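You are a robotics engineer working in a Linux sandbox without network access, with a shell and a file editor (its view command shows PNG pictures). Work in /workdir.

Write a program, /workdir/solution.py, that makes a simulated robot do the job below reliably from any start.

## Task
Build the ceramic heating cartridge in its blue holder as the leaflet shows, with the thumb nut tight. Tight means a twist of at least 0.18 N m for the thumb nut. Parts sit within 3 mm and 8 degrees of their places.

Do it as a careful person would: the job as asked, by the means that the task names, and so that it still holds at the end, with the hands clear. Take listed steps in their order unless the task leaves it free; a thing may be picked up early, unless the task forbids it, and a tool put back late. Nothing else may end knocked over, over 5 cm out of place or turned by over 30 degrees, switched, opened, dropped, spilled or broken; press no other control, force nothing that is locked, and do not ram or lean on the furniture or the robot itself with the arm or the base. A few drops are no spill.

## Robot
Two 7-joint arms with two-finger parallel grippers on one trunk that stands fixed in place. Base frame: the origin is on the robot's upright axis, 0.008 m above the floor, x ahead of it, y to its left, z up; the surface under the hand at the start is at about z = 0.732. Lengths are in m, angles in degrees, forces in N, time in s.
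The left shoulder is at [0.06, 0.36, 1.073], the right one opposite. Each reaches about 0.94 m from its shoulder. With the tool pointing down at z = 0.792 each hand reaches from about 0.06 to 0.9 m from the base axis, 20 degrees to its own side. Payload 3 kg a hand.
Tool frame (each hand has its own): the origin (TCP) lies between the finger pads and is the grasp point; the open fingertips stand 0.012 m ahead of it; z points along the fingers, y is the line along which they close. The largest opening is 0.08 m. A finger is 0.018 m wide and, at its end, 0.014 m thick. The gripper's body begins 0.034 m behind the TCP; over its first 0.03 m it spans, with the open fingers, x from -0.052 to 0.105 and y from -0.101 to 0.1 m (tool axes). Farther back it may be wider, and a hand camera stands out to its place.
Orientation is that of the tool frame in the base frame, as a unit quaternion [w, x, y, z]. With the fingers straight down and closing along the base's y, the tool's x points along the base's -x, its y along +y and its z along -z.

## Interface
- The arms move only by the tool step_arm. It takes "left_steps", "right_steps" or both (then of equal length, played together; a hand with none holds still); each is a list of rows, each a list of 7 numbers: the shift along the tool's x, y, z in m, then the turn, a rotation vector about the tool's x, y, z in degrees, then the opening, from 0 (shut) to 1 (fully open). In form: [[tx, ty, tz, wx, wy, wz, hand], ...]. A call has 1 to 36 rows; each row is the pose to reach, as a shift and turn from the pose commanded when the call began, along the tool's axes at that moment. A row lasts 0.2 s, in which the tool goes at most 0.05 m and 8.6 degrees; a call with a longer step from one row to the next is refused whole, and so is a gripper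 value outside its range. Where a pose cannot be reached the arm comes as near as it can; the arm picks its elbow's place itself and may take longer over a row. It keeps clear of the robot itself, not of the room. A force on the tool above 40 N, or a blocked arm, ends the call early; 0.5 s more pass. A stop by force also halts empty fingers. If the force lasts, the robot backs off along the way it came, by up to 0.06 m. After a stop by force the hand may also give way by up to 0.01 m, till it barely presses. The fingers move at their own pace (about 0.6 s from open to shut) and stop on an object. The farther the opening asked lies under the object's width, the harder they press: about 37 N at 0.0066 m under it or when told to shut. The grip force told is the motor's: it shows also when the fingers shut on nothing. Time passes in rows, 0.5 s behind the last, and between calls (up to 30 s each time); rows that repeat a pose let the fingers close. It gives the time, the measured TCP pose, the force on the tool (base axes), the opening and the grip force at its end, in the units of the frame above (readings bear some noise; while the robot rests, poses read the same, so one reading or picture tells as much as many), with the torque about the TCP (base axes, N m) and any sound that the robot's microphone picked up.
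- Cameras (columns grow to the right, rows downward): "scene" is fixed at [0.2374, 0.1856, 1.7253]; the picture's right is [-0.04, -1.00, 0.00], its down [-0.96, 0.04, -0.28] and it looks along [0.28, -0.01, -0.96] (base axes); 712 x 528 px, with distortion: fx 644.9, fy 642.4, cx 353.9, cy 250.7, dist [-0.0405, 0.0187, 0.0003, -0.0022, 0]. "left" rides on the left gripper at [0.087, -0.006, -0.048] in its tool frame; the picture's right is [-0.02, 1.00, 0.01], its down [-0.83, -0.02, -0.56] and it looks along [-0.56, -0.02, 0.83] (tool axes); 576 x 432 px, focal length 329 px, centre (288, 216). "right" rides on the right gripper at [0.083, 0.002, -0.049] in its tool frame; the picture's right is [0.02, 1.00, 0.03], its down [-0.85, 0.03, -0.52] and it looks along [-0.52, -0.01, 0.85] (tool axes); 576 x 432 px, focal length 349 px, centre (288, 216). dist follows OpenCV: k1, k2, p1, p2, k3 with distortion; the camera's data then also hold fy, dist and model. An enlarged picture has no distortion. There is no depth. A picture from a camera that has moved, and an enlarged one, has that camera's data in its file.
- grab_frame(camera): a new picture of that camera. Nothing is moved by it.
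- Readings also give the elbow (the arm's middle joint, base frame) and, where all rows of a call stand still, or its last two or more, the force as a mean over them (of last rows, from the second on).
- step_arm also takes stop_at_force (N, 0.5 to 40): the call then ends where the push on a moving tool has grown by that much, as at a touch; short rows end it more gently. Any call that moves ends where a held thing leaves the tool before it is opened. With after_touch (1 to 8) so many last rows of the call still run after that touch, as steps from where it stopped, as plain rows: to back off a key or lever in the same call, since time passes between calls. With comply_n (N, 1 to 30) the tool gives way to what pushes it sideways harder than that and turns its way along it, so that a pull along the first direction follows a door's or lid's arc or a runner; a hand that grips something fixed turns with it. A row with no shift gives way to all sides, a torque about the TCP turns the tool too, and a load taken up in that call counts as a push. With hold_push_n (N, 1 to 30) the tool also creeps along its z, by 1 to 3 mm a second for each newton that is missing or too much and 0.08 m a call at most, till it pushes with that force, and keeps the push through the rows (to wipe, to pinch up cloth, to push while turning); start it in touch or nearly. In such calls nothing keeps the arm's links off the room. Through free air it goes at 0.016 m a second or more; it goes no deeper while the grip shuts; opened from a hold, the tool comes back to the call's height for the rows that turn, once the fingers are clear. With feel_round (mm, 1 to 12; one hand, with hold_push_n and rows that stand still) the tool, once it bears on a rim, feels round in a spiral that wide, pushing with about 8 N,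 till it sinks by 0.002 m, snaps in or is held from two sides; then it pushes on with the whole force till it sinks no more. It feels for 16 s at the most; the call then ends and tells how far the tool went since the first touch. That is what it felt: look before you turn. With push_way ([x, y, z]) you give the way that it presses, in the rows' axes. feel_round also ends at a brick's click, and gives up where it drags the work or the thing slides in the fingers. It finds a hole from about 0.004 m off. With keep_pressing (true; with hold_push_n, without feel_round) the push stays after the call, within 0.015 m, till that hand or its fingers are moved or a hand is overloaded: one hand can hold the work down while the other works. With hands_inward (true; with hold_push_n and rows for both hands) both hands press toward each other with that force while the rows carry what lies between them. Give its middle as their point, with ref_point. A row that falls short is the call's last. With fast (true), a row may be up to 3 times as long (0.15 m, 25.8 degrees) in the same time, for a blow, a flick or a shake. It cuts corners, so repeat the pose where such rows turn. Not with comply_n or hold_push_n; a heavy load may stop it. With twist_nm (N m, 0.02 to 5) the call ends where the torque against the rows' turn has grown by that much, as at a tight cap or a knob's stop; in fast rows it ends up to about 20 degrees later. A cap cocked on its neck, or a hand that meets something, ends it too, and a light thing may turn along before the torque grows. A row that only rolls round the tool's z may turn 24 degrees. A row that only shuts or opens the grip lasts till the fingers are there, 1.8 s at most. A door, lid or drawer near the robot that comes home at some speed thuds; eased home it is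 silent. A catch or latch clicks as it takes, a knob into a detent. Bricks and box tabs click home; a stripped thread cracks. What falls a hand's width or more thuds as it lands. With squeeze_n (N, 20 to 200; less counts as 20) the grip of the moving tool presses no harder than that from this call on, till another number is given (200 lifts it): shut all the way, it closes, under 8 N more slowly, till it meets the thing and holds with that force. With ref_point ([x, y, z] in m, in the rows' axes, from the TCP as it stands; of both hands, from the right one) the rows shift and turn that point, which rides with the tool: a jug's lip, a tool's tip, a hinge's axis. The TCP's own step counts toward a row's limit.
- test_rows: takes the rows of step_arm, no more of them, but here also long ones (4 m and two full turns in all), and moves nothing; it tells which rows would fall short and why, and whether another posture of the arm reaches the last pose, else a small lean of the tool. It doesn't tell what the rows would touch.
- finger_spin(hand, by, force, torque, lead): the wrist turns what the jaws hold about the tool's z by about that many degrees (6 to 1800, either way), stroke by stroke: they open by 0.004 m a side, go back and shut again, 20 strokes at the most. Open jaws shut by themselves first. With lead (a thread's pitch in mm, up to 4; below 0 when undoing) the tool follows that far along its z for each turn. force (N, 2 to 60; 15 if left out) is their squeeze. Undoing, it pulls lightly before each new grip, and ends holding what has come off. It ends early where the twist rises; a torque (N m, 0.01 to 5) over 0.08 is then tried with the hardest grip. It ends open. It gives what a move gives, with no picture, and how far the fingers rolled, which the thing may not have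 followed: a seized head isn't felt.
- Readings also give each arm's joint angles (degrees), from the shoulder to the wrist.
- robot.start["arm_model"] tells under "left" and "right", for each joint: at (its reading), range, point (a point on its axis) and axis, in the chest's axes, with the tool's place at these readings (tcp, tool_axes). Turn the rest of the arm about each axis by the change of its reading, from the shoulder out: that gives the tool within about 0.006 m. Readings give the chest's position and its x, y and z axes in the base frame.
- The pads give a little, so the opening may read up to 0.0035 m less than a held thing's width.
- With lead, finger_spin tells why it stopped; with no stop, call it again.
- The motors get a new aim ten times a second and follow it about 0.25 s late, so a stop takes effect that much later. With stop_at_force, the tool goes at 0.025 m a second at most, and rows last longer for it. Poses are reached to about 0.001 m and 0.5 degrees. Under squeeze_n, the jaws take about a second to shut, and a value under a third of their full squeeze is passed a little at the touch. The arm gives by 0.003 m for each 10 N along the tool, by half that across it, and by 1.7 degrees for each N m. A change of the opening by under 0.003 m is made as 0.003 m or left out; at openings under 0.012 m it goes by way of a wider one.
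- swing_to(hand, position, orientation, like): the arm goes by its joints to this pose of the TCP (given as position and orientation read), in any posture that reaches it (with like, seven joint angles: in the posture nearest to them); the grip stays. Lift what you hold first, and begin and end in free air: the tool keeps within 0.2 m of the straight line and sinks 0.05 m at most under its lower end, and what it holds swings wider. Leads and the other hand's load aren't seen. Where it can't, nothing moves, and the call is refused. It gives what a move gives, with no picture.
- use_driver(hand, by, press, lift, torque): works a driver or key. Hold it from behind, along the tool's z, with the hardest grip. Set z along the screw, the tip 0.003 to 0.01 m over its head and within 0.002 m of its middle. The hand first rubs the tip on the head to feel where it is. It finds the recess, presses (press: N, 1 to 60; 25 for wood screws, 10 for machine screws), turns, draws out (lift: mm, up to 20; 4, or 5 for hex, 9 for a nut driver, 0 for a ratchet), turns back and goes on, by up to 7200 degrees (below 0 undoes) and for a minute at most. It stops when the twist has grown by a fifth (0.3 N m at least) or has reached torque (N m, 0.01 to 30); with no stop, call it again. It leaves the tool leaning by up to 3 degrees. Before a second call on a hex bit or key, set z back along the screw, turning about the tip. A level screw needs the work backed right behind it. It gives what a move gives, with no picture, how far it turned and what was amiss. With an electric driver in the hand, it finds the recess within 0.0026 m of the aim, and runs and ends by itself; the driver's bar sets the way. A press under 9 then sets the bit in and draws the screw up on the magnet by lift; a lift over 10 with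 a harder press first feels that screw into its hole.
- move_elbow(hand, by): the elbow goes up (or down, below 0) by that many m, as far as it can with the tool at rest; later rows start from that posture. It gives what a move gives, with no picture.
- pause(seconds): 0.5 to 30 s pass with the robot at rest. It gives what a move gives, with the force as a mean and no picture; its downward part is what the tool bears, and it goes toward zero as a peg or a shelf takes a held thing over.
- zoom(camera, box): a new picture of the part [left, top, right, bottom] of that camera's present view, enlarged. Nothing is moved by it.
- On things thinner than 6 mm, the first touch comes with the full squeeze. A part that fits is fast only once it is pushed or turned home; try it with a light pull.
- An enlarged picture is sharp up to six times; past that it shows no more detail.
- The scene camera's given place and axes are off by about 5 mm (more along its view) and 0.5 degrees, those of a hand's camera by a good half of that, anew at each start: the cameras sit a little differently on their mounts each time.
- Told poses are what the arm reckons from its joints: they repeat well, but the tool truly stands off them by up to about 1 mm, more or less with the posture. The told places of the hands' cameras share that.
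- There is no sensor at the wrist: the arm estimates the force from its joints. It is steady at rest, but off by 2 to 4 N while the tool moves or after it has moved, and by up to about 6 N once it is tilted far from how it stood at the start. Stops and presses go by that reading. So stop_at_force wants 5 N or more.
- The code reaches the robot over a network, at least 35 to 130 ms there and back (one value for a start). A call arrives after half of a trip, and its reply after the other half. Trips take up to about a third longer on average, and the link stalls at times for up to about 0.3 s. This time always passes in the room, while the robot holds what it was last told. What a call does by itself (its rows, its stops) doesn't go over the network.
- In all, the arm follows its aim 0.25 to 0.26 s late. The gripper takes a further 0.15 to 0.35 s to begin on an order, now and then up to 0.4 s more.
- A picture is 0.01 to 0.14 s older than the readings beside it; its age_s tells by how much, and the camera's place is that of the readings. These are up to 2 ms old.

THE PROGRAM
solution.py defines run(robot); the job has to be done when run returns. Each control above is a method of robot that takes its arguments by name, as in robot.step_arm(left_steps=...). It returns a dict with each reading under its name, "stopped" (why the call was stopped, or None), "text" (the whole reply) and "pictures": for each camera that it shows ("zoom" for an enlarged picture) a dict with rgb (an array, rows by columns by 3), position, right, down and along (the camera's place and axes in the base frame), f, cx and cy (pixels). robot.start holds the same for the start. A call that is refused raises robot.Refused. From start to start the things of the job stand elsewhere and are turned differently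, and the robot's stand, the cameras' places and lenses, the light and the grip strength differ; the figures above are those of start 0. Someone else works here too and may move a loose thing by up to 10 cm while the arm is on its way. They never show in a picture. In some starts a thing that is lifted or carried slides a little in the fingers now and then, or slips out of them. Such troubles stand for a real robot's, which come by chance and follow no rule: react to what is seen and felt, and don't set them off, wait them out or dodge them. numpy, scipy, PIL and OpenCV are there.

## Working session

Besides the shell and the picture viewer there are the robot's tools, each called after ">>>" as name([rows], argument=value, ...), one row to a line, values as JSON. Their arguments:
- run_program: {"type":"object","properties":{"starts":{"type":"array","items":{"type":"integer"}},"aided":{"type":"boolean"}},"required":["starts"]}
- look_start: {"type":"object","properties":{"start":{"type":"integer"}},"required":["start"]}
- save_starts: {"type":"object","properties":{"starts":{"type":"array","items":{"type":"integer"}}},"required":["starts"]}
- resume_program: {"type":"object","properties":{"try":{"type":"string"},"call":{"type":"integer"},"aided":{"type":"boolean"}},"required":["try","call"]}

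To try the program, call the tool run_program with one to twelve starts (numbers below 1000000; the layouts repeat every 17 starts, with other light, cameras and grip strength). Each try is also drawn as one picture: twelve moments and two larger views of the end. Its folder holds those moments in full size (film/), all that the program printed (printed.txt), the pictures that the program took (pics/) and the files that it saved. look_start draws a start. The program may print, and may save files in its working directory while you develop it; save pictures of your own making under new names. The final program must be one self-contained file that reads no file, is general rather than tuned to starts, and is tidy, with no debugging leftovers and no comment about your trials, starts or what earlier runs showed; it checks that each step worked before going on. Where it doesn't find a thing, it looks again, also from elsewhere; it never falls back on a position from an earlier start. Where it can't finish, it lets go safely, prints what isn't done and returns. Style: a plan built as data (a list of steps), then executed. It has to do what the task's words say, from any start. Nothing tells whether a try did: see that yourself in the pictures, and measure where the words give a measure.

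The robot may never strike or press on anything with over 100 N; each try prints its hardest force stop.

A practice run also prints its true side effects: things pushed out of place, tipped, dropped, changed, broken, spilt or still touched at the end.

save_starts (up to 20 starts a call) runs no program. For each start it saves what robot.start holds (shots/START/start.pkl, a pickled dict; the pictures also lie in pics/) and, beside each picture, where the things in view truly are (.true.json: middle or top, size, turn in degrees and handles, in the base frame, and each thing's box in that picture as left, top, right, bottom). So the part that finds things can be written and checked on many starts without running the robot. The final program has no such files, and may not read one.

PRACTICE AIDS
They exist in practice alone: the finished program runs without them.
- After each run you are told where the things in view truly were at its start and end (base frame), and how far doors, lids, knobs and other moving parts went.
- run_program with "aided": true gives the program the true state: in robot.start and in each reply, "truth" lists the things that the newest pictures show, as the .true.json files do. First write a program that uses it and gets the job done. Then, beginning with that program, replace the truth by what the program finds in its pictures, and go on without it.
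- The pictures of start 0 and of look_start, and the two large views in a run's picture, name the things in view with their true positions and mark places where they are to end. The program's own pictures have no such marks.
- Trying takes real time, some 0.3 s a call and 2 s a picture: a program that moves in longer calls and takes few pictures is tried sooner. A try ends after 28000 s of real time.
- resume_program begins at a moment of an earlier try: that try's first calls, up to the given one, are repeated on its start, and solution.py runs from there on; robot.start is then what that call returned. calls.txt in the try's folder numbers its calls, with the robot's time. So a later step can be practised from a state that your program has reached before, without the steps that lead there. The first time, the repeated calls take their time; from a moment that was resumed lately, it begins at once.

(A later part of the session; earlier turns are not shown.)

```bash
cd /workdir && cat runs/031_start109/log.txt | head -120; ls runs/031_start109 | head -80
```

```text
#3 t=2.5 r step_arm n=9  p=[ 450.1 -449.9 1092.1] yaw 20.1 lean -0.2 w=80.0 g=0.1 F=[1.3 1.4 0. ] M=0.09 q=[  0 -28 -12 143  -6  64 -28]  
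#4 t=3.7 l step_arm n=3  p=[488.  203.2 987.6] yaw -0.1 lean 0.1 w=80.0 g=0.1 F=[ 1.1  0.5 -0.4] M=0.01 q=[ 14  -9   6 142   1  47  19]  
#5 t=5.5 l step_arm n=5  p=[ 500.5  220.2 1061.7] yaw 0.2 lean 11.9 w=80.0 g=0.0 F=[-0.1 -0.8 -0.2] M=0.04 q=[ 13  -7   4 127   4  72  15]  
  FIND_HOLDER (0.7264781594276428, <[648.62  49.86 732.  ] yaw 80.0 tilt 0.0>, np.float64(1.02)) (1.5s)
PRINT Done: find the holder [5s]
#7 t=8.6 l step_arm n=5  p=[ 564.3   68.7 1062.2] yaw -0.1 lean 12.1 w=80.0 g=0.0 F=[ 0.9  0.5 -0.8] M=0.12 q=[ 19  13  10 101   4  77  28]  
#9 t=11.7 l step_arm n=12  p=[ 662.6  127.7 1062.1] yaw 79.8 lean 0.2 w=80.0 g=0.1 F=[-1.4 -0.7  0. ] M=0.04 q=[ 22  17  -1  96   0  66 101]  
#11 t=14.1 l step_arm n=9  p=[ 724.    77.8 1062.1] yaw 20.2 lean 0.1 w=80.0 g=0.1 F=[-0.8  1.2 -0.1] M=-0.1 q=[18 33  7 72 -4 75 45]  
#13 t=16.6 l step_arm n=9  p=[ 709.8   -1.1 1061.6] yaw -40.2 lean -0.1 w=80.0 g=0.1 F=[0.3 1.  1.7] M=0.02 q=[ 19  40  17  63 -11  78  -6]  
#15 t=19.1 l step_arm n=9  p=[ 634.7  -28.6 1062. ] yaw -100.0 lean -0.1 w=80.0 g=0.0 F=[ 0.7 -0.1  0.9] M=-0.02 q=[ 13  29  28  82 -14  71 -58]  
#17 t=20.5 l swing_to n=0  p=[ 634.3  -28.5 1062.1] yaw -99.9 lean -0.3 w=80.0 g=0.0 F=[ 0.6 -0.8 -0.2] M=-0.05 q=[ 28  27   8  83  -4  70 -64]  
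#18 t=23.1 l step_arm n=9  p=[ 574.    22.4 1061.1] yaw -160.2 lean 0.1 w=80.0 g=0.0 F=[ 0.1 -0.8  0.4] M=0.04 q=[  19   12   16  104   -4   64 -124]  
#20 t=25.6 l step_arm n=9  p=[ 586.9  101.5 1062.7] yaw 140.1 lean 0.2 w=80.0 g=0.1 F=[ 0.4 -1.  -1.9] M=-0.08 q=[   9    7   18  111   -2   62 -192]  
#22 t=29.4 l step_arm n=16  p=[ 515.1 -168.7 1061.1] yaw -109.9 lean 0.3 w=80.0 g=0.1 F=[-0.1 -0.2  0.1] M=-0.07 q=[ 38  29  15  80  -8  72 -57]  
#24 t=31.9 l step_arm n=9  p=[ 593.4 -155.3 1062.6] yaw -50.1 lean 0.0 w=80.0 g=0.0 F=[-0.6 -0.6  0.2] M=-0.03 q=[41 38  5 64 -3 78 -5]  
  FIND_BENCH_EDGE 368.0 (0.0s)
  FIND_BENCH_EDGE 320.0 (0.0s)
#26 t=37.5 l step_arm n=23  p=[ 488.7  172.5 1069.1] yaw 100.2 lean 45.1 w=80.0 g=0.1 F=[ 1.7 -0.9  0.4] M=-0.32 q=[ 27 -20 -13 147  55  46  76]  
#28 t=39.5 l step_arm n=7  p=[ 672.6   65.8 1028.4] yaw 89.8 lean 34.9 w=80.0 g=0.1 F=[-0.1 -0.7  0.1] M=-0.09 q=[ 29  21 -11 101  46  56  82]  
#30 t=43.0 l step_arm n=14  p=[ 514.2   67.6 1020.6] yaw -0.0 lean -0.3 w=80.0 g=0.1 F=[ 1.1 -0.6 -1.6] M=0.07 q=[ 37   2  -5 124   0  54  33]  
#32 t=44.5 l step_arm n=4  p=[ 520.3    4.6 1052.1] yaw -10.1 lean -19.8 w=80.0 g=0.0 F=[ 0.5 -1.  -0.2] M=-0.06 q=[ 40   0  -1 127 -16  37  40]  
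#34 t=47.3 l step_arm n=11  p=[ 715.    59.6 1082.3] yaw -80.0 lean 0.1 w=80.0 g=0.2 F=[-0.4 -0.3 -0.4] M=0.02 q=[ 27  33  -4  70   2  77 -56]  
#36 t=49.2 l step_arm n=6  p=[ 730.8  156.  1021.6] yaw -120.2 lean -0.2 w=80.0 g=0.1 F=[-0.5 -1.  -0.2] M=-0.06 q=[  16   29    1   84    0   66 -103]  
#38 t=50.7 l step_arm n=4  p=[ 674.6  182.4 1052.8] yaw -129.6 lean -19.7 w=80.0 g=0.0 F=[-0.2 -1.  -0.4] M=-0.07 q=[   6   23    6   89   15   78 -122]  
#40 t=53.2 l step_arm n=9  p=[ 622.4   62.8 1028.1] yaw -150.3 lean 34.8 w=80.0 g=0.1 F=[ 0.7 -0.4  1.1] M=-0.12 q=[ 29  12   4 115 -46  46 -86]  
#42 t=55.1 l step_arm n=6  p=[ 525.6 -110.1 1069.1] yaw -169.8 lean 44.7 w=80.0 g=0.0 F=[ 1.5 -1.   0.5] M=-0.01 q=[ 41  13  13 110 -59  51 -81]  
#44 t=58.0 l step_arm n=11  p=[ 595.7   10.8 1082.4] yaw 129.9 lean 0.2 w=80.0 g=0.0 F=[ 0.2 -1.8 -1.3] M=0.02 q=[  20   16   15   96   -4   68 -194]  
  fit#1 calibrate blue holder <[646.93  52.5  730.22] yaw 79.1 tilt 0.4> sup 0.94 moved [ 0.38 -0.33 -1.78] 
  fit#2 calibrate blue holder <[639.83  57.58 733.42] yaw 79.2 tilt 0.8> sup 0.95 moved [ 0.19 -0.37  1.42] 
  fit#3 calibrate blue holder <[648.26  56.7  734.25] yaw 79.3 tilt 0.5> sup 0.96 moved [-1.47  0.54  2.25] 
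  fit#4 calibrate blue holder <[648.37  59.57 733.13] yaw 79.4 tilt 0.4> sup 0.93 moved [-0.76 -0.59  1.13] 
  fit#5 calibrate blue holder <[640.13  55.05 732.28] yaw 79.3 tilt 0.8> sup 0.84 moved [-0.11  1.11  0.28] 
  fit#6 calibrate blue holder <[635.42  46.82 729.87] yaw 78.9 tilt 1.6> sup 0.65 moved [-1.18 -1.26 -2.13] 
  fit#7 calibrate blue holder <[639.72  48.7  732.71] yaw 79.4 tilt 0.3> sup 0.82 moved [0.6  1.06 0.71] 
  fit#8 calibrate blue holder <[640.82  54.1  734.05] yaw 79.1 tilt 1.2> sup 0.96 moved [0.58 0.17 2.05] 
  fit#9 calibrate blue holder <[645.58  62.18 730.12] yaw 79.1 tilt 0.1> sup 0.97 moved [ 1.49  1.13 -1.88] 
  fit#10 calibrate blue holder <[641.66  57.77 733.14] yaw 79.2 tilt 0.7> sup 0.88 moved [-0.73 -0.98  1.14] 
  fit#11 calibrate blue holder <[641.36  56.46 745.33] yaw 79.3 tilt 0.4> sup 0.94 moved [-0.34  0.54 -0.15] 
  fit#12 calibrate blue holder <[642.22  55.9  746.72] yaw 79.4 tilt 0.4> sup 0.95 moved [ 0.52 -0.02  1.24] 
  fit#13 calibrate blue holder <[641.36  55.63 745.65] yaw 79.4 tilt 0.1> sup 0.96 moved [-0.34 -0.29  0.17] 
  fit#14 calibrate blue holder <[642.23  55.85 744.86] yaw 79.5 tilt 0.1> sup 0.93 moved [ 0.53 -0.08 -0.63] 
  fit#15 calibrate blue holder <[642.38  57.03 746.69] yaw 79.4 tilt 1.0> sup 0.86 moved [ 0.44 -0.16  1.21] 
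  fit#16 calibrate blue holder <[640.9   55.42 743.32] yaw 79.6 tilt 1.1> sup 0.82 moved [-1.04 -1.77 -2.16] 
  fit#17 calibrate blue holder <[641.9   55.85 745.01] yaw 79.5 tilt 0.3> sup 0.82 moved [ 0.2  -0.07 -0.48] 
  fit#18 calibrate blue holder <[642.26  56.56 747.13] yaw 79.3 tilt 0.9> sup 0.95 moved [ 0.32 -0.62  1.65] 
  fit#19 calibrate blue holder <[641.48  55.98 745.32] yaw 79.3 tilt 0.2> sup 0.97 moved [-0.22  0.05 -0.16] 
  fit#20 calibrate blue holder <[641.51  55.62 746.87] yaw 79.3 tilt 0.4> sup 0.89 moved [-0.19 -0.31  1.39] 
  fit#21 calibrate blue holder <[641.51  56.48 745.11] yaw 79.4 tilt 0.3> sup 0.94 moved [-0.46 -0.71 -0.12] 
  fit#22 calibrate blue holder <[642.03  55.93 746.21] yaw 79.5 tilt 0.5> sup 0.95 moved [ 0.29 -0.    0.97] 
  fit#23 calibrate blue holder <[641.59  55.7  745.33] yaw 79.4 tilt 0.2> sup 0.96 moved [-0.14 -0.23  0.1 ] 
  fit#24 calibrate blue holder <[642.35  55.87 744.57] yaw 79.5 tilt 0.0> sup 0.93 moved [ 0.61 -0.06 -0.67] 
  fit#25 calibrate blue holder <[642.27  57.01 746.67] yaw 79.4 tilt 0.9> sup 0.87 moved [ 0.3  -0.18  1.43] 
  fit#26 calibrate blue holder <[640.83  55.19 743.03] yaw 79.6 tilt 0.9> sup 0.82 moved [-1.14 -2.   -2.21] 
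  fit#27 calibrate blue holder <[641.85  55.75 744.73] yaw 79.5 tilt 0.2> sup 0.82 moved [ 0.12 -0.18 -0.51] 
  fit#28 calibrate blue holder <[642.31  56.39 746.64] yaw 79.4 tilt 1.0> sup 0.96 moved [0.58 0.46 1.41] 
  fit#29 calibrate blue holder <[641.44  56.14 745.14] yaw 79.4 tilt 0.1> sup 0.97 moved [-0.3   0.21 -0.1 ] 
  fit#30 calibrate blue holder <[641.59  55.69 746.79] yaw 79.3 tilt 0.5> sup 0.89 moved [-0.15 -0.24  1.56] 
  CALIBRATE ((<[641.73  55.93 745.23] yaw 79.4 tilt 0.0>, np.float64(0.9750474330695373)), array([ 0.39, -1.49,  4.47]), array([-0.17, -0.12, -0.22])) (16.8s)
  FIND_BENCH_EDGE 348.0 (0.0s)
  FIND_BENCH_EDGE 298.0 (0.0s)
PRINT Done: survey the bench [37s]
#46 t=60.8 l step_arm n=3  p=[ 580.8  108.4 1061.9] yaw 139.1 lean 0.1 w=80.0 g=0.0 F=[ 0.9 -0.4 -1.3] M=-0.07 q=[  14    6   12  113   -1   62 -194]  
  rec#31 [453.  -6. 745.] thumb nut <[450.22  -9.47 745.19] yaw 0.0 tilt 0.0> [0.19, 0.24, 0.61, 0.63, 0.12, 0.65, 0.62]
  rec#32 [690. 194. 745.] wound segment <[688.95 183.99 746.05] yaw 92.0 tilt 0.0> [0.8, 0.51, 0.27, 0.21, 0.21, 0.89]
  rec#33 [713. 298. 745.] terminal head <[705.76 318.72 746.26] yaw 65.8 tilt 0.0> [0.16, 0.14, 0.14, 0.14, 0.76]
  rec#34 [538. 209. 745.] None None [0.0, 0.01, 0.01, 0.01, 0.01, 0.01, 0.01]
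  rec#35 [545. 238. 745.] None None [0.01, 0.01, 0.02, 0.01, 0.01, 0.02, 0.02]
#53 t=65.0 l step_arm n=9  p=[ 567.3   28.4 1062.6] yaw -160.3 lean 0.3 w=80.0 g=0.1 F=[-0.5 -0.2 -0.3] M=-0.03 q=[  22   11   13  106   -3   63 -125]  
  rec#36 [450.  -9. 745.] thumb nut <[450.34  -9.33 745.33] yaw -0.0 tilt 0.0> [0.2, 0.23, 0.71, 0.64, 0.17, 0.61, 0.72]
  rec#37 [396. -96. 745.] thick washer <[ 391.1  -100.79  745.31] yaw -0.0 tilt 0.0> [0.18, 0.21, 0.62, 0.43, 0.12, 0.42, 0.62]
  rec#38 [631. -61. 745.] wound segment <[631.14 -73.47 746.  ] yaw 116.2 tilt 0.0> [0.84, 0.54, 0.22, 0.19, 0.21, 0.94]
  rec#39 [ 620. -142.  745.] brown end piece <[ 619.14 -143.23  746.03] yaw 74.0 tilt 0.0> [0.83, 0.96, 0.2, 0.21, 0.16, 0.96, 0.83]
  rec#40 [541. 216. 745.] None None [0.02, 0.02, 0.04, 0.02, 0.01, 0.03, 0.04]
#60 t=69.2 l step_arm n=9  p=[ 627.1  -22.5 1060.5] yaw -100.9 lean 0.1 w=80.0 g=0.1 F=[ 0.6 -0.2 -0.4] M=0.04 q=[ 28  25   7  85  -3  70 -65]  
  rec#41 [ 391. -101.  745.] thick washer <[ 391.35 -100.39  745.42] yaw 0.0 tilt 0.0> [0.2, 0.21, 0.64, 0.38, 0.11, 0.37, 0.64]
  rec#42 [631. -73. 745.] wound segment <[631.23 -73.21 746.04] yaw 116.4 tilt 0.0> [0.84, 0.53, 0.27, 0.3, 0.3, 0.97]
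  rec#43 [ 619. -143.  745.] brown end piece <[ 618.95 -143.35  746.05] yaw 73.9 tilt 0.0> [0.82, 0.98, 0.22, 0.17, 0.09, 0.98, 0.82]
  rec#44 [ 751. -347.  745.] None None [0.16, 0.13, 0.19, 0.17, 0.29]
  rec#45 [ 712. -210.  745.] white spacer <[ 721.86 -221.41  746.46] yaw 104.4 tilt 0.0> [0.99, 0.55, 0.31, 0.2, 0.19, 0.55, 0.99]
  rec#46 [746. -79. 745.] wound segment <[735.83 -78.31 746.  ] yaw 1.7 tilt 0.0> [0.85, 0.56, 0.24, 0.29, 0.26, 0.96]
  rec#47 [ 787. -335.  745.] None None [0.13, 0.15, 0.06, 0.16, 0.2]
  rec#48 [ 424. -397.  745.] None None [0.01, 0.02, 0.01, 0.03, 0.02, 0.03, 0.04]
#70 t=74.4 l step_arm n=9  p=[ 702.2    3.6 1062.8] yaw -40.4 lean -0.0 w=80.0 g=0.1 F=[-0.9 -0.8 -0.6] M=0.13 q=[ 30  36  -2  67   2  77 -12]  
  rec#49 [ 722. -221.  745.] white spacer <[ 721.77 -221.1   746.44] yaw 104.4 tilt 0.0> [0.99, 0.62, 0.3, 0.16, 0.16, 0.62, 0.99]
  rec#50 [736. -78. 745.] wound segment <[735.76 -78.01 746.03] yaw 1.6 tilt 0.0> [0.86, 0.6, 0.26, 0.26, 0.3, 0.99]
  rec#51 [ 751. -346.  745.] None None [0.1, 0.11, 0.16, 0.17, 0.32]
  rec#52 [748. 129. 745.] wound segment <[740.96 121.54 745.82] yaw 74.8 tilt 0.0> [0.77, 0.54, 0.17, 0.21, 0.15, 0.83]
  rec#53 [743.  29. 745.] white spacer <[736.13  33.21 746.32] yaw 139.9 tilt 0.0> [0.99, 0.51, 0.16, 0.16, 0.15, 0.52, 0.99]
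  rec#54 [ 786. -336.  745.] None None [0.12, 0.13, 0.06, 0.18, 0.11, 0.16, 0.13]
  rec#55 [763.  55. 745.] white spacer <[736.17  33.21 746.35] yaw 139.9 tilt 0.0> [0.99, 0.48, 0.11, 0.12, 0.17, 0.48, 0.99]
  LOOK_AROUND [('wound', 1, [689.0, 184.0]), ('termi', 1, [706.0, 319.0]), ('thumb', 2, [450.0, -9.0]), ('thick', 2, [391.0, -100.0]), ('wound', 2, [631.0, -73.0]), ('brown', 2, [619.0, -143.0]), ('white', 2, [722.0, -221.0]), ('wound', 2, [736.0, -78.0]), ('wound', 1, [741.0, 122.0]), ('white', 1, [736.0, 33.0])] (21.7s)
PRINT Done: find the parts [59s]
#79 t=80.8 l step_arm n=16  p=[697.  198.7 830.8] yaw 30.1 lean -0.2 w=80.0 g=0.0 F=[ 0.6 -2.1  0.1] M=0.0 q=[ 28  38 -15 102  15  41  35]  
#81 t=84.6 l step_arm n=16  p=[711.4 160.4 862.5] yaw -10.2 lean -19.8 w=80.0 g=0.0 F=[ 0.6  0.1 -0.7] M=-0.01 q=[ 26  33  -9 112   5  16   5]  
#83 t=89.3 l step_arm n=20  p=[698.5 150.9 836.5] yaw -59.9 lean 34.9 w=80.0 g=0.1 F=[ 0.5 -1.6 -0.3] M=0.06 q=[ 28  59  -7  61 -14  89 -33]  
#85 t=92.8 l step_arm n=14  p=[729.2 140.8 895.9] yaw -79.9 lean 0.2 w=80.0 g=0.1 F=[-0.7 -1.4  0.4] M=-0.01 q=[ 17  38   1  89  -1  53 -61]  
#87 t=96.2 l step_arm n=14  p=[689.2 167.  829.2] yaw -120.2 lean -0.1 w=80.0 g=0.2 F=[ 0.4 -1.1  0. ] M=-0.01 q=[  12   38    5  102   -5   40 -100]  
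#89 t=100.3 l step_arm n=17  p=[666.9  74.4 882.6] yaw -140.2 lean 45.1 w=80.0 g=0.2 F=[0.7 1.1 0.4] M=-0.11 q=[ 34  33  -2 105 -64  47 -59]  
#91 t=103.4 l step_arm n=12  p=[655.9 173.4 836.1] yaw -149.7 lean 34.9 w=80.0 g=0.1 F=[-1.  -2.   0.9] M=0.09 q=[ 27  30  -9 118 -69  23 -67]  
#93 t=107.5 l step_arm n=17  p=[658.2 193.5 863.1] yaw -160.1 lean -19.9 w=80.0 g=0.0 F=[-0.2 -0.2 -1.6] M=-0.01 q=[   6   37    7   95    7   65 -151]  
#95 t=111.7 l step_arm n=18  p=[613.8 100.4 882.4] yaw -169.9 lean 45.0 w=80.0 g=0.1 F=[ 1.1  0.1 -0.7] M=-0.07 q=[ 28  22  -2 123 -99  24 -53]  
#97 t=115.4 l step_arm n=15  p=[631.4 171.7 895.4] yaw 159.7 lean 0.2 w=80.0 g=0.0 F=[ 0.1 -0.2  0.7] M=0.04 q=[   9   23    9  116   -5   42 -178]  
  fit#56 calibrate wound segment <[688.97 184.21 744.94] yaw 92.0 tilt 0.2> sup 0.91 moved [ 0.02  0.22 -0.29] 
  fit#57 calibrate wound segment <[688.74 184.62 744.93] yaw 92.0 tilt 0.0> sup 0.97 moved [ 0.19 -0.12 -0.3 ] 
  fit#58 calibrate wound segment <[689.12 185.13 745.78] yaw 91.9 tilt 0.2> sup 0.98 moved [-0.16 -0.01  0.54] 
  fit#59 calibrate wound segment <[689.49 185.25 745.37] yaw 92.0 tilt 0.1> sup 0.99 moved [-0.18  0.09  0.13] 
  fit#60 calibrate wound segment <[689.82 185.29 745.07] yaw 92.0 tilt 0.1> sup 0.97 moved [-0.22  0.12 -0.16] 
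  fit#61 calibrate wound segment <[689.51 184.23 746.16] yaw 92.0 tilt 0.2> sup 0.97 moved [-0.17 -0.54  0.92] 
  fit#62 calibrate wound segment <[689.66 185.15 745.73] yaw 92.0 tilt 0.6> sup 1.00 moved [-0.02  0.38  0.5 ] 
  fit#63 calibrate wound segment <[690.07 184.63 745.09] yaw 92.0 tilt 0.2> sup 1.00 moved [ 0.01 -0.16 -0.15] 
  fit#64 calibrate wound segment <[689.39 184.3  746.17] yaw 92.0 tilt 0.1> sup 0.99 moved [-0.29 -0.47  0.93] 
  fit#65 calibrate wound segment <[689.47 184.15 745.6 ] yaw 92.0 tilt 0.2> sup 0.99 moved [ 0.16 -0.23  0.36] 
  fit#66 calibrate wound segment <[689.6  184.71 744.77] yaw 92.0 tilt 0.1> sup 0.91 moved [0.02 0.11 0.  ] 
  fit#67 calibrate wound segment <[689.93 184.82 744.69] yaw 92.0 tilt 0.2> sup 0.96 moved [-0.03  0.2  -0.07] 
  fit#68 calibrate wound segment <[689.4  184.58 744.77] yaw 91.9 tilt 0.2> sup 0.98 moved [ 0.2  -0.01  0.  ] 
  fit#69 calibrate wound segment <[689.38 184.74 744.76] yaw 92.1 tilt 0.1> sup 0.99 moved [-0.2   0.14 -0.  ] 
  fit#70 calibrate wound segment <[689.49 184.3  744.71] yaw 92.0 tilt 0.1> sup 0.97 moved [-0.11  0.07 -0.06] 
  fit#71 calibrate wound segment <[689.5  184.47 744.8 ] yaw 92.0 tilt 0.1> sup 0.97 moved [-0.09 -0.13  0.03] 
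  fit#72 calibrate wound segment <[689.69 184.67 745.18] yaw 92.0 tilt 0.6> sup 1.00 moved [0.11 0.07 0.41] 
  fit#73 calibrate wound segment <[689.67 184.83 744.58] yaw 92.1 tilt 0.2> sup 1.00 moved [-0.28 -0.17 -0.18] 
calls.txt
film
film.png
fit001_0.jpg
fit002_0.jpg
fit003_0.jpg
fit004_0.jpg
fit005_0.jpg
fit006_0.jpg
fit007_0.jpg
fit008_0.jpg
fit009_0.jpg
fit010_0.jpg
fit011_0.jpg
fit012_0.jpg
fit013_0.jpg
fit014_0.jpg
fit015_0.jpg
fit016_0.jpg
fit017_0.jpg
fit018_0.jpg
fit019_0.jpg
fit020_0.jpg
fit021_0.jpg
fit022_0.jpg
fit023_0.jpg
fit024_0.jpg
fit025_0.jpg
fit026_0.jpg
fit027_0.jpg
fit028_0.jpg
fit029_0.jpg
fit030_0.jpg
fit031_0.jpg
fit032_0.jpg
fit033_0.jpg
fit034_0.jpg
fit035_0.jpg
fit036_0.jpg
fit037_0.jpg
fit038_0.jpg
fit039_0.jpg
fit040_0.jpg
fit041_0.jpg
fit042_0.jpg
fit043_0.jpg
fit044_0.jpg
fit045_0.jpg
fit046_0.jpg
fit047_0.jpg
fit048_0.jpg
fit049_0.jpg
fit050_0.jpg
fit051_0.jpg
fit052_0.jpg
fit053_0.jpg
fit054_0.jpg
fit055_0.jpg
fit056_0.jpg
fit057_0.jpg
fit058_0.jpg
fit059_0.jpg
fit060_0.jpg
fit061_0.jpg
fit062_0.jpg
fit063_0.jpg
fit064_0.jpg
fit065_0.jpg
fit066_0.jpg
fit067_0.jpg
fit068_0.jpg
fit069_0.jpg
fit070_0.jpg
fit071_0.jpg
fit072_0.jpg
fit073_0.jpg
fit074_0.jpg
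fit075_0.jpg
fit076_0.jpg
fit077_0.jpg
```

```bash
cd /workdir && grep -n "does not lie" -B6 runs/031_start109/log.txt | cut -c1-190 | head -60; cat dev/t6.py
```

```text
216-  rec#131 [803.  43. 745.] None None [0.07, 0.13, 0.09, 0.1, 0.11, 0.11, 0.14]
217-  fit#132 confirm white spacer <[737.08  32.99 744.76] yaw 140.0 tilt 0.0> sup 0.99 moved [ 0.01 -0.07 -0.01] [0.99]
218-#183 t=208.7 l step_arm n=6  p=[736.6  33.1 784.9] yaw -60.1 lean -24.9 w=50.9 g=0.0 F=[-0.1  0.5 -0.7] M=-0.04 q=[ 26  52   0  88  38  23 -67]  
219-#184 t=210.3 l step_arm n=5 {'stop_at_force': 8} p=[737.7  33.4 760.7] yaw -59.6 lean -25.2 w=50.9 g=0.0 F=[2.5 0.1 1.1] M=-0.08 q=[ 25  55   1  86  38  21 -68]  
220-#185 t=212.3 l step_arm n=3  p=[737.5  33.2 760.8] yaw -59.6 lean -25.2 w=36.9 g=22.3 F=[2.3 0.  1. ] M=-0.08 q=[ 25  55   1  86  38  21 -68]  
221-  fit#133 check_grip white spacer <[751.17  34.21 744.77] yaw 140.0 tilt 0.0> sup 0.00 moved [0. 0. 0.] [0.0]
222:PRINT Trouble with 'drop': the white spacer does not lie in the fingers as it should [166s]
--
243-  rec#144 [ 587. -109.  745.] None None [0.11, 0.1, 0.07, 0.05, 0.21]
244-  fit#145 confirm white spacer <[534.64 -33.33 744.85] yaw 140.0 tilt 0.0> sup 0.98 moved [0.04 0.04 0.08] [0.98]
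245-#210 t=242.2 l step_arm n=6  p=[534.2 -33.  784.9] yaw 30.0 lean -25.0 w=51.9 g=0.0 F=[0.8 0.  0.2] M=0.01 q=[ 69  40 -27 115 -19  23  96]  
246-#211 t=243.8 l step_arm n=5 {'stop_at_force': 8} p=[534.7 -33.8 761.1] yaw 29.9 lean -25.0 w=51.9 g=0.2 F=[ 1.8 -0.6  1.5] M=0.1 q=[ 69  44 -26 114 -18  22  97]  
247-#212 t=245.9 l step_arm n=3  p=[534.6 -33.7 760.9] yaw 30.0 lean -25.1 w=36.7 g=23.3 F=[ 0.2 -0.7  0. ] M=0.05 q=[ 69  44 -26 114 -18  22  96]  
248-  fit#146 check_grip white spacer <[548.73 -32.11 744.77] yaw 140.0 tilt 0.0> sup 0.00 moved [0. 0. 0.] [0.0]
249:PRINT Trouble with 'drop': the white spacer does not lie in the fingers as it should [198s]
--
268-  rec#154 [614. -42. 745.] None None [0.19, 0.15, 0.26, 0.25, 0.24, 0.27, 0.26]
269-  fit#155 confirm white spacer <[535.31 -34.67 745.01] yaw 140.3 tilt 0.0> sup 1.00 moved [ 0.   -0.05  0.24] [1.0]
270-#235 t=276.4 l step_arm n=6  p=[535.3 -34.8 784.7] yaw -89.9 lean -24.7 w=51.7 g=0.0 F=[ 0.2 -0.1  0.5] M=-0.1 q=[ 19  38  21 118  34  14 -88]  
271-#236 t=278.0 l step_arm n=5 {'stop_at_force': 8} p=[535.4 -34.9 760.8] yaw -89.8 lean -25.2 w=51.7 g=0.0 F=[ 0.  -0.3  1.3] M=-0.03 q=[ 18  42  22 117  34  11 -90]  
272-#237 t=280.3 l step_arm n=3  p=[535.4 -34.8 760.8] yaw -89.8 lean -25.2 w=36.9 g=23.1 F=[ 0.1 -0.3  1.1] M=-0.04 q=[ 18  42  22 117  34  11 -90]  
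273-  fit#156 check_grip white spacer <[536.02 -38.51 744.77] yaw 140.3 tilt 0.0> sup 0.00 moved [0. 0. 0.] [0.0]
274:PRINT Trouble with 'drop': the white spacer does not lie in the fingers as it should [224s]
--
292-  rec#163 [ 691. -180.  745.] None None [0.15, 0.14, 0.16, 0.12, 0.14, 0.18, 0.15]
293-  fit#164 confirm white spacer <[534.39 -34.45 744.8 ] yaw 140.1 tilt 0.0> sup 1.00 moved [ 0.01 -0.03  0.03] [1.0]
294-#259 t=306.8 l step_arm n=6  p=[535.5 -33.6 783.8] yaw -89.9 lean -25.1 w=51.9 g=0.0 F=[0.3 1.1 0.7] M=0.11 q=[ 30  36  10 117  50  18 -99]  
295-#260 t=308.4 l step_arm n=5 {'stop_at_force': 8} p=[534.  -34.5 761.1] yaw -89.9 lean -24.6 w=51.9 g=0.0 F=[-0.2 -0.7  1.1] M=0.12 q=[  30   40   11  115   51   16 -100]  
296-#261 t=309.9 l step_arm n=3  p=[534.  -34.5 761.1] yaw -89.9 lean -24.6 w=36.9 g=23.2 F=[-0.2 -0.6  1. ] M=0.11 q=[  30   40   11  115   51   16 -100]  
297-  fit#165 check_grip white spacer <[534.83 -43.28 744.77] yaw 140.1 tilt 0.0> sup 0.00 moved [0. 0. 0.] [0.0]
298:PRINT Trouble with 'drop': the white spacer does not lie in the fingers as it should [249s]

def _drop(job,shape,n):
    rng=np.random.default_rng(n); arm,b=job.arm,job.bench; t=min(b.all_of(shape),key=lambda t:apart(t.pose.p,arm.linkage.shoulder)); op=approach_opening(shape,b.scale)
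    S=np.array([[*t.pose.p[:2],b.height+16,y,-25] for y in range(0,360,15)]); arm.relax()
    r=arm.rehearse([(S+RISE*45,op,None),(S,op,t.pose.p)])
    if r.max()<3 or not job.pick_up(arm,Transfer(t,S[r.argmax()],None),lambda t:None): return print('skip',shape.name)
    for p in free_places(b,{arm})[1:]:
        S=np.array([[*p[:2],b.height+30,y,60] for y in range(0,360,30)]); r=arm.rehearse([(S,op,None)])
        if r.max()>2: break
    arm.travel(S[r.argmax()]); arm.set_opening(op); arm.call('pause',seconds=2)
    arm.look(); print('dropped',shape.name,p,[(t['centre'],t['yaw']) for t in DBG.get('truth',[]) if t['name']==shape.name and apart(np.array(t['centre'])*1e3,p)<90])
    arm.rise(); job.recover(); look_around(arm,b.unsettled)
PLAN[4:4]=[Step('drop',_drop,(s,n)) for n,s in enumerate([END_PIECE,WASHER,SPACER,SEGMENT])]
```

```bash
cd /workdir && cat src/00_head.py src/10_geometry.py src/20_shapes.py
```

```text
"""Builds the ceramic heating cartridge in its blue holder."""
import contextlib
import functools
import itertools
from collections import Counter
from dataclasses import dataclass, replace
from typing import Callable

import cv2
import numpy as np
from scipy.ndimage import binary_fill_holes
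from scipy.optimize import least_squares
from scipy.spatial.distance import cdist
from scipy.spatial.transform import Rotation


# ---------------------------------------------------------------- geometry

UP = np.array([0.0, 0.0, 1.0])
BENCH_HEIGHT = 732.0  # roughly; it is measured at run time


def unit(vector):
    return vector / np.maximum(np.linalg.norm(vector, axis=-1, keepdims=True), 1e-9)


def rotation(vector):
    return Rotation.from_rotvec(np.asarray(vector, float), degrees=True).as_matrix()


def rotation_vector(matrix):
    return Rotation.from_matrix(matrix).as_rotvec(degrees=True)


def wrap(angle, period=360.0):
    return (angle + period / 2) % period - period / 2


def bearing(vector):
    return np.degrees(np.arctan2(vector[..., 1], vector[..., 0]))


def heading(angle):
    return rotation(np.multiply.outer(angle, UP))[..., 0]


def apart(a, b):
    """Distance of two points as seen from above."""
    return np.linalg.norm(a[..., :2] - b[..., :2], axis=-1)


def box_corners(x, y, z):
    return np.array(list(itertools.product(x, y, z)), float)


def balls(centres, radius):
    return np.insert(np.asarray(centres, float), 3, radius, axis=1)


def passing_gap(start, end, obstacles):
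    """How far a straight line between two points keeps from some balls."""
    way, offsets = end - start, obstacles[:, :3] - start
    nearest = np.outer(np.clip(offsets @ way / max(way @ way, 1e-9), 0, 1), way)
    return np.min(np.linalg.norm(offsets - nearest, axis=1) - obstacles[:, 3], initial=np.inf)


def tool_axes(yaw, lean=0.0):
    """Fingers down, turned by yaw; a positive lean raises the camera's side."""
    return rotation(np.multiply.outer(yaw, UP)) @ rotation(np.multiply.outer(180 + lean, [0, 1, 0]))


class Pose:
    """A rigid placement: position p and axes R."""

    def __init__(self, p=(0, 0, 0), R=None):
        self.p = np.array(p, float)
        self.R = np.eye(3) if R is None else R

    def __matmul__(self, other):
        return Pose(self.place(other.p), self.R @ other.R)

    def inverse(self):
        return Pose(-self.p @ self.R, self.R.T)

    def place(self, points):
        return self.p + np.asarray(points, float) @ self.R.T

    def local(self, points):
        return (points - self.p) @ self.R

    def shifted(self, by):
        return Pose(self.p + by, self.R)

    def at_height(self, z):
        return self.shifted(UP * (z - self.p[2]))

    def turned(self, vector, about=None):
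        turn, about = rotation(vector), self.p if about is None else about
        return Pose(about + turn @ (self.p - about), turn @ self.R)

    def toward(self, other, share):
        turn = rotation(share * rotation_vector(other.R @ self.R.T))
        return Pose(self.p + share * (other.p - self.p), turn @ self.R)

    @property
    def yaw(self):
        return wrap(bearing(self.R[:, 1]) - 90)

    @property
    def tilt(self):
        return float(np.degrees(np.arccos(np.clip(self.R[2, 2], -1, 1))))

    @property
    def lean(self):
        """The lean of a tool, as tool_axes takes it."""
        return float(np.degrees(np.arctan2(self.R[2, 0], -self.R[2, 2])))

    @property
    def stance(self):
        """A tool's pose as x, y, z, yaw and lean."""
        return np.array([*self.p, self.yaw, self.lean])

    @staticmethod
    def of(stance):
        return Pose(stance[:3], tool_axes(*stance[3:]))


RISE = np.array([0.0, 0.0, 1.0, 0.0, 0.0])


# ---------------------------------------------------------------- shapes of the kit
# Sizes are the kit's proportions; their common scale is measured at run time. A shape's frame
# stands in the middle of its underside. Its outline, for an eye given in that frame, is an array
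# of rows (point, direction) along the edges that this eye can see.

ROD_TOP, THREAD_FOOT, PIN_TOP, BLOCK_TOP = 200.0, 185.0, 171.5, 28.0
ROD_RADIUS, PIN_RADIUS, PIN_OFFSET, BLOCK_HALF = 2.8, 1.55, 11.5, 22.0
POCKET_FLOOR, POCKET_RIM, POCKET_HALF = 8.0, 20.0, 23.0
THREAD_PITCH, NUT_TRAVEL, COLLAR_RADIUS = 1.0, 6.0, 7.5
PROOF_TORQUE, FINAL_TORQUE = 0.2, 0.4  # N m; 0.18 is asked for, and the arm's reading of it is rough
LEAFLET_SLOPE, LEAFLET_TOP = 1.45, 300.0
SQUARE = np.array([[1, 1, 0], [-1, 1, 0], [-1, -1, 0], [1, -1, 0]])


def arc(centre, radius, angles):
    a = np.radians(angles)
    flat = np.zeros_like(a)
    return np.c_[centre + radius * np.c_[np.cos(a), np.sin(a), flat], -np.sin(a), np.cos(a), flat]


def circle(centre, radius, count):
    return arc(centre, radius, np.arange(count) * 360 / count)


def line(a, b, count):
    a, b = np.asarray(a, float), np.asarray(b, float)
    share = (np.arange(count)[:, None] + 0.5) / count
    return np.c_[a + share * (b - a), np.tile(unit(b - a), (count, 1))]


def polygon(corners, count):
    return np.vstack([line(a, b, count) for a, b in zip(corners, np.roll(corners, 1, axis=0))])


def flanks(x, radius, foot, top, eye, count):
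    """The two side lines of an upright cylinder."""
    toward = eye - [x, 0, 0]
    half = np.degrees(np.arccos(radius / max(np.hypot(*toward[:2]), radius)))
    feet = arc([x, 0, foot], radius, bearing(toward) + np.array([-half, half]))[:, :3]
    return np.vstack([line(f, f + UP * (top - foot), count if half > 20 else 0) for f in feet])


def rounded_box(half_x, half_y, height, fillet, eye, spacing):
    """The silhouette of a box with rounded edges."""
    half = np.array([half_x, half_y, height / 2]) - fillet
    rows = []
    for k, signs in itertools.product(range(3), itertools.product((-1, 1), repeat=2)):
        side, along = np.insert(signs, k, 0), np.eye(3)[k]
        middle = UP * height / 2 + side * half
        normal = unit(np.cross(along, eye - middle))
        normal *= np.sign(normal @ side)
        if np.all(normal * side >= 0):
            middle = middle + fillet * normal
            length = 2 * half[k] * np.linalg.norm(np.cross(along, unit(eye - middle)))
            rows.append(line(middle - half * along, middle + half * along, int(length / spacing)))
    return np.vstack(rows)


@dataclass(frozen=True)
class Disc:
    """A round part with a bore: a ceramic piece, the washer or the nut."""
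    name: str
    radius: float
    height: float
    bore: float
    chamfer: float = 0.0
    collar: float = 0.0
    pin_holes: bool = False
    grooves: bool = False

    @property
    def face(self):
        return self.height

    @property
    def middle(self):
        return UP * (self.collar + self.height) / 2

    @property
    def fallen(self):
        return FallenDisc(self.name, self.radius, self.height, self.bore, self.chamfer, self.collar)

    def rims(self):
        rims = [(self.height, self.radius), (self.collar, self.radius), (0, COLLAR_RADIUS)]
        return np.vstack([circle(UP * level, radius, 36)[:, :3] for level, radius in rims])

    def outline(self, eye):
        angles = np.arange(64) * 360 / 64
        if self.grooves:
            angles = angles[abs(wrap(angles, 45)) < 15]
        near = np.hypot(*eye[:2]) * np.cos(np.radians(angles - bearing(eye))) > self.radius * 1.2
        edge = self.chamfer * 0.3
        top, foot = self.height - edge, self.collar + edge
        front, back = (top, foot) if eye[2] > self.height / 2 else (foot, top)
        rows = [arc([0, 0, front], self.radius - edge, angles),
                arc([0, 0, back], self.radius - edge, angles[near]),
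                flanks(0, self.radius, foot, top, eye, 4),
                circle(UP * top * (front == top), self.bore + edge, 24)]
        if self.pin_holes:
            rows += [circle([x, 0, front], 2.4, 16) for x in (-PIN_OFFSET, PIN_OFFSET)]
        return np.vstack(rows)

    def bulk(self):
        rims = [circle(UP * level, self.radius - 3.5, 14)[:, :3] for level in np.arange(self.height - 3, 0, -11)]
        return balls(np.vstack([*rims, UP * (self.height - 3)]), 5)


class FallenDisc(Disc):
    """A round part that may have rolled about its axis, and may be seen from any side."""

    @property
    def tilts(self):
        """The tilts at which it can come to rest."""
        return (90, 180, np.degrees(np.arctan2(self.collar, self.radius - COLLAR_RADIUS))) if self.collar else (90,)

    def outline(self, eye):
        rows = np.vstack([super().outline(eye), flanks(0, self.radius, self.collar, self.height, eye, 14)])
        if self.collar:
            angles = np.arange(-180, 180, 10) if eye[2] < 0 else np.arange(-80, 81, 10)
            collar = np.vstack([arc([0, 0, 0], COLLAR_RADIUS, bearing(eye) + angles),
                                flanks(0, COLLAR_RADIUS, 0, self.collar, eye, 6)])
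            toward = unit(eye - collar[:, :3])
            crossing = collar[:, :3] + toward * (self.collar - collar[:, 2:3]) / np.maximum(toward[:, 2:], 1e-3)
            rows = np.vstack([rows, collar[np.hypot(*crossing.T[:2]) > self.radius]])
        spots = np.round(unit(rows[:, :3] - eye) * np.linalg.norm(eye) / (0.12 * self.radius))
        return rows[np.unique(spots, axis=0, return_index=True)[1]]


@dataclass(frozen=True)
class Head:
    """The terminal head, or the stretch of it between two heights."""
    name: str
    foot: float
    height: float
    face: float
    radius: float
    middle = np.zeros(3)

    @staticmethod
    def rims():
        return SQUARE * BLOCK_HALF

    def outline(self, eye):
        rows = [rounded_box(BLOCK_HALF, BLOCK_HALF, BLOCK_TOP, 3, eye, 2)] if not self.foot else []
        foot = max(self.foot, BLOCK_TOP)
        near, far = (bearing(eye) + side + np.linspace(-70, 70, 9) for side in (0, 180))
        for x in (-PIN_OFFSET, PIN_OFFSET):
            if foot < PIN_TOP - 4:
                rows.append(flanks(x, PIN_RADIUS, foot, min(self.height, PIN_TOP - 2), eye, 10))
            if foot < PIN_TOP < self.height:
                rows += [circle([x, 0, PIN_TOP], 0.6, 6), arc([x, 0, PIN_TOP - 2], PIN_RADIUS, near[::2])]
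            if not self.foot:
                rows.append(arc([x, 0, BLOCK_TOP], PIN_RADIUS, near[::2]))
        if foot < THREAD_FOOT:
            rows.append(flanks(0, ROD_RADIUS, foot, min(self.height, THREAD_FOOT), eye, 14))
        if self.height == ROD_TOP:
            rows += [flanks(0, 2.95, THREAD_FOOT + 1, ROD_TOP - 2, eye, 8), circle(UP * ROD_TOP, 2.0, 20),
                     arc(UP * ROD_TOP, 2.0, far)]
        return np.vstack(rows)

    @staticmethod
    def bulk():
        block = box_corners((-16, 0, 16), (-16, 0, 16), (BLOCK_TOP - 7,))
        rods = [line([x, 0, BLOCK_TOP], [x, 0, top + 4], 16)[:, :3]
                for x, top in ((0, ROD_TOP), (-PIN_OFFSET, PIN_TOP), (PIN_OFFSET, PIN_TOP))]
        return balls(np.vstack([block, *rods]), 9)


@dataclass(frozen=True)
class Holder:
    """The bolted plate with its square pocket; x runs along its long side."""
    name: str = "blue holder"
    radius: float = 64.0
    height: float = POCKET_RIM
    face: float = POCKET_FLOOR

    @staticmethod
    def outline(eye):
        bolts = [polygon(arc(corner * [40, 30, 0] + UP * 11.8, 5.9, np.arange(30, 360, 60))[:, :3], 2)
                 for corner in SQUARE]
        return np.vstack([rounded_box(50, 40, POCKET_FLOOR, 1.5, eye, 3),
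                          polygon(SQUARE * POCKET_HALF + UP * (POCKET_RIM - 0.6), 10), *bolts])

    @staticmethod
    def bulk():
        return balls(np.vstack([polygon(SQUARE * [45, 35, 0] + UP * 7, 9), polygon(SQUARE * 25 + UP * 16, 6)])[:, :3], 6)


HOLDER = Holder()
HEAD = Head("terminal head", 0, ROD_TOP, face=BLOCK_TOP, radius=31)
HEAD_BLOCK = Head("terminal head's block", 0, BLOCK_TOP + 20, face=BLOCK_TOP, radius=36)
ROD_TIP = Head("rod's tip", 150, ROD_TOP, face=ROD_TOP, radius=20)
SPACER = Disc("white spacer", 19, 22, 3.5, pin_holes=True)
SEGMENT = Disc("wound segment", 19, 22, 3.5, pin_holes=True, grooves=True)
END_PIECE = Disc("brown end piece", 19, 18, 3.5, pin_holes=True)
WASHER = Disc("thick washer", 14, 8, 3.5, chamfer=0.4)
NUT = Disc("thumb nut", 13, 18, 3.2, chamfer=0.3, collar=8)
CERAMICS = (SPACER, SEGMENT, END_PIECE)


def resting(shape, place, axes, scale):
    """The pose in which a part with these axes touches a level surface, its middle over a place on it."""
    lowest = np.min(shape.rims() @ axes[2]) * scale
    return Pose(place - axes @ shape.middle * scale, axes).at_height(place[2] - lowest)
```

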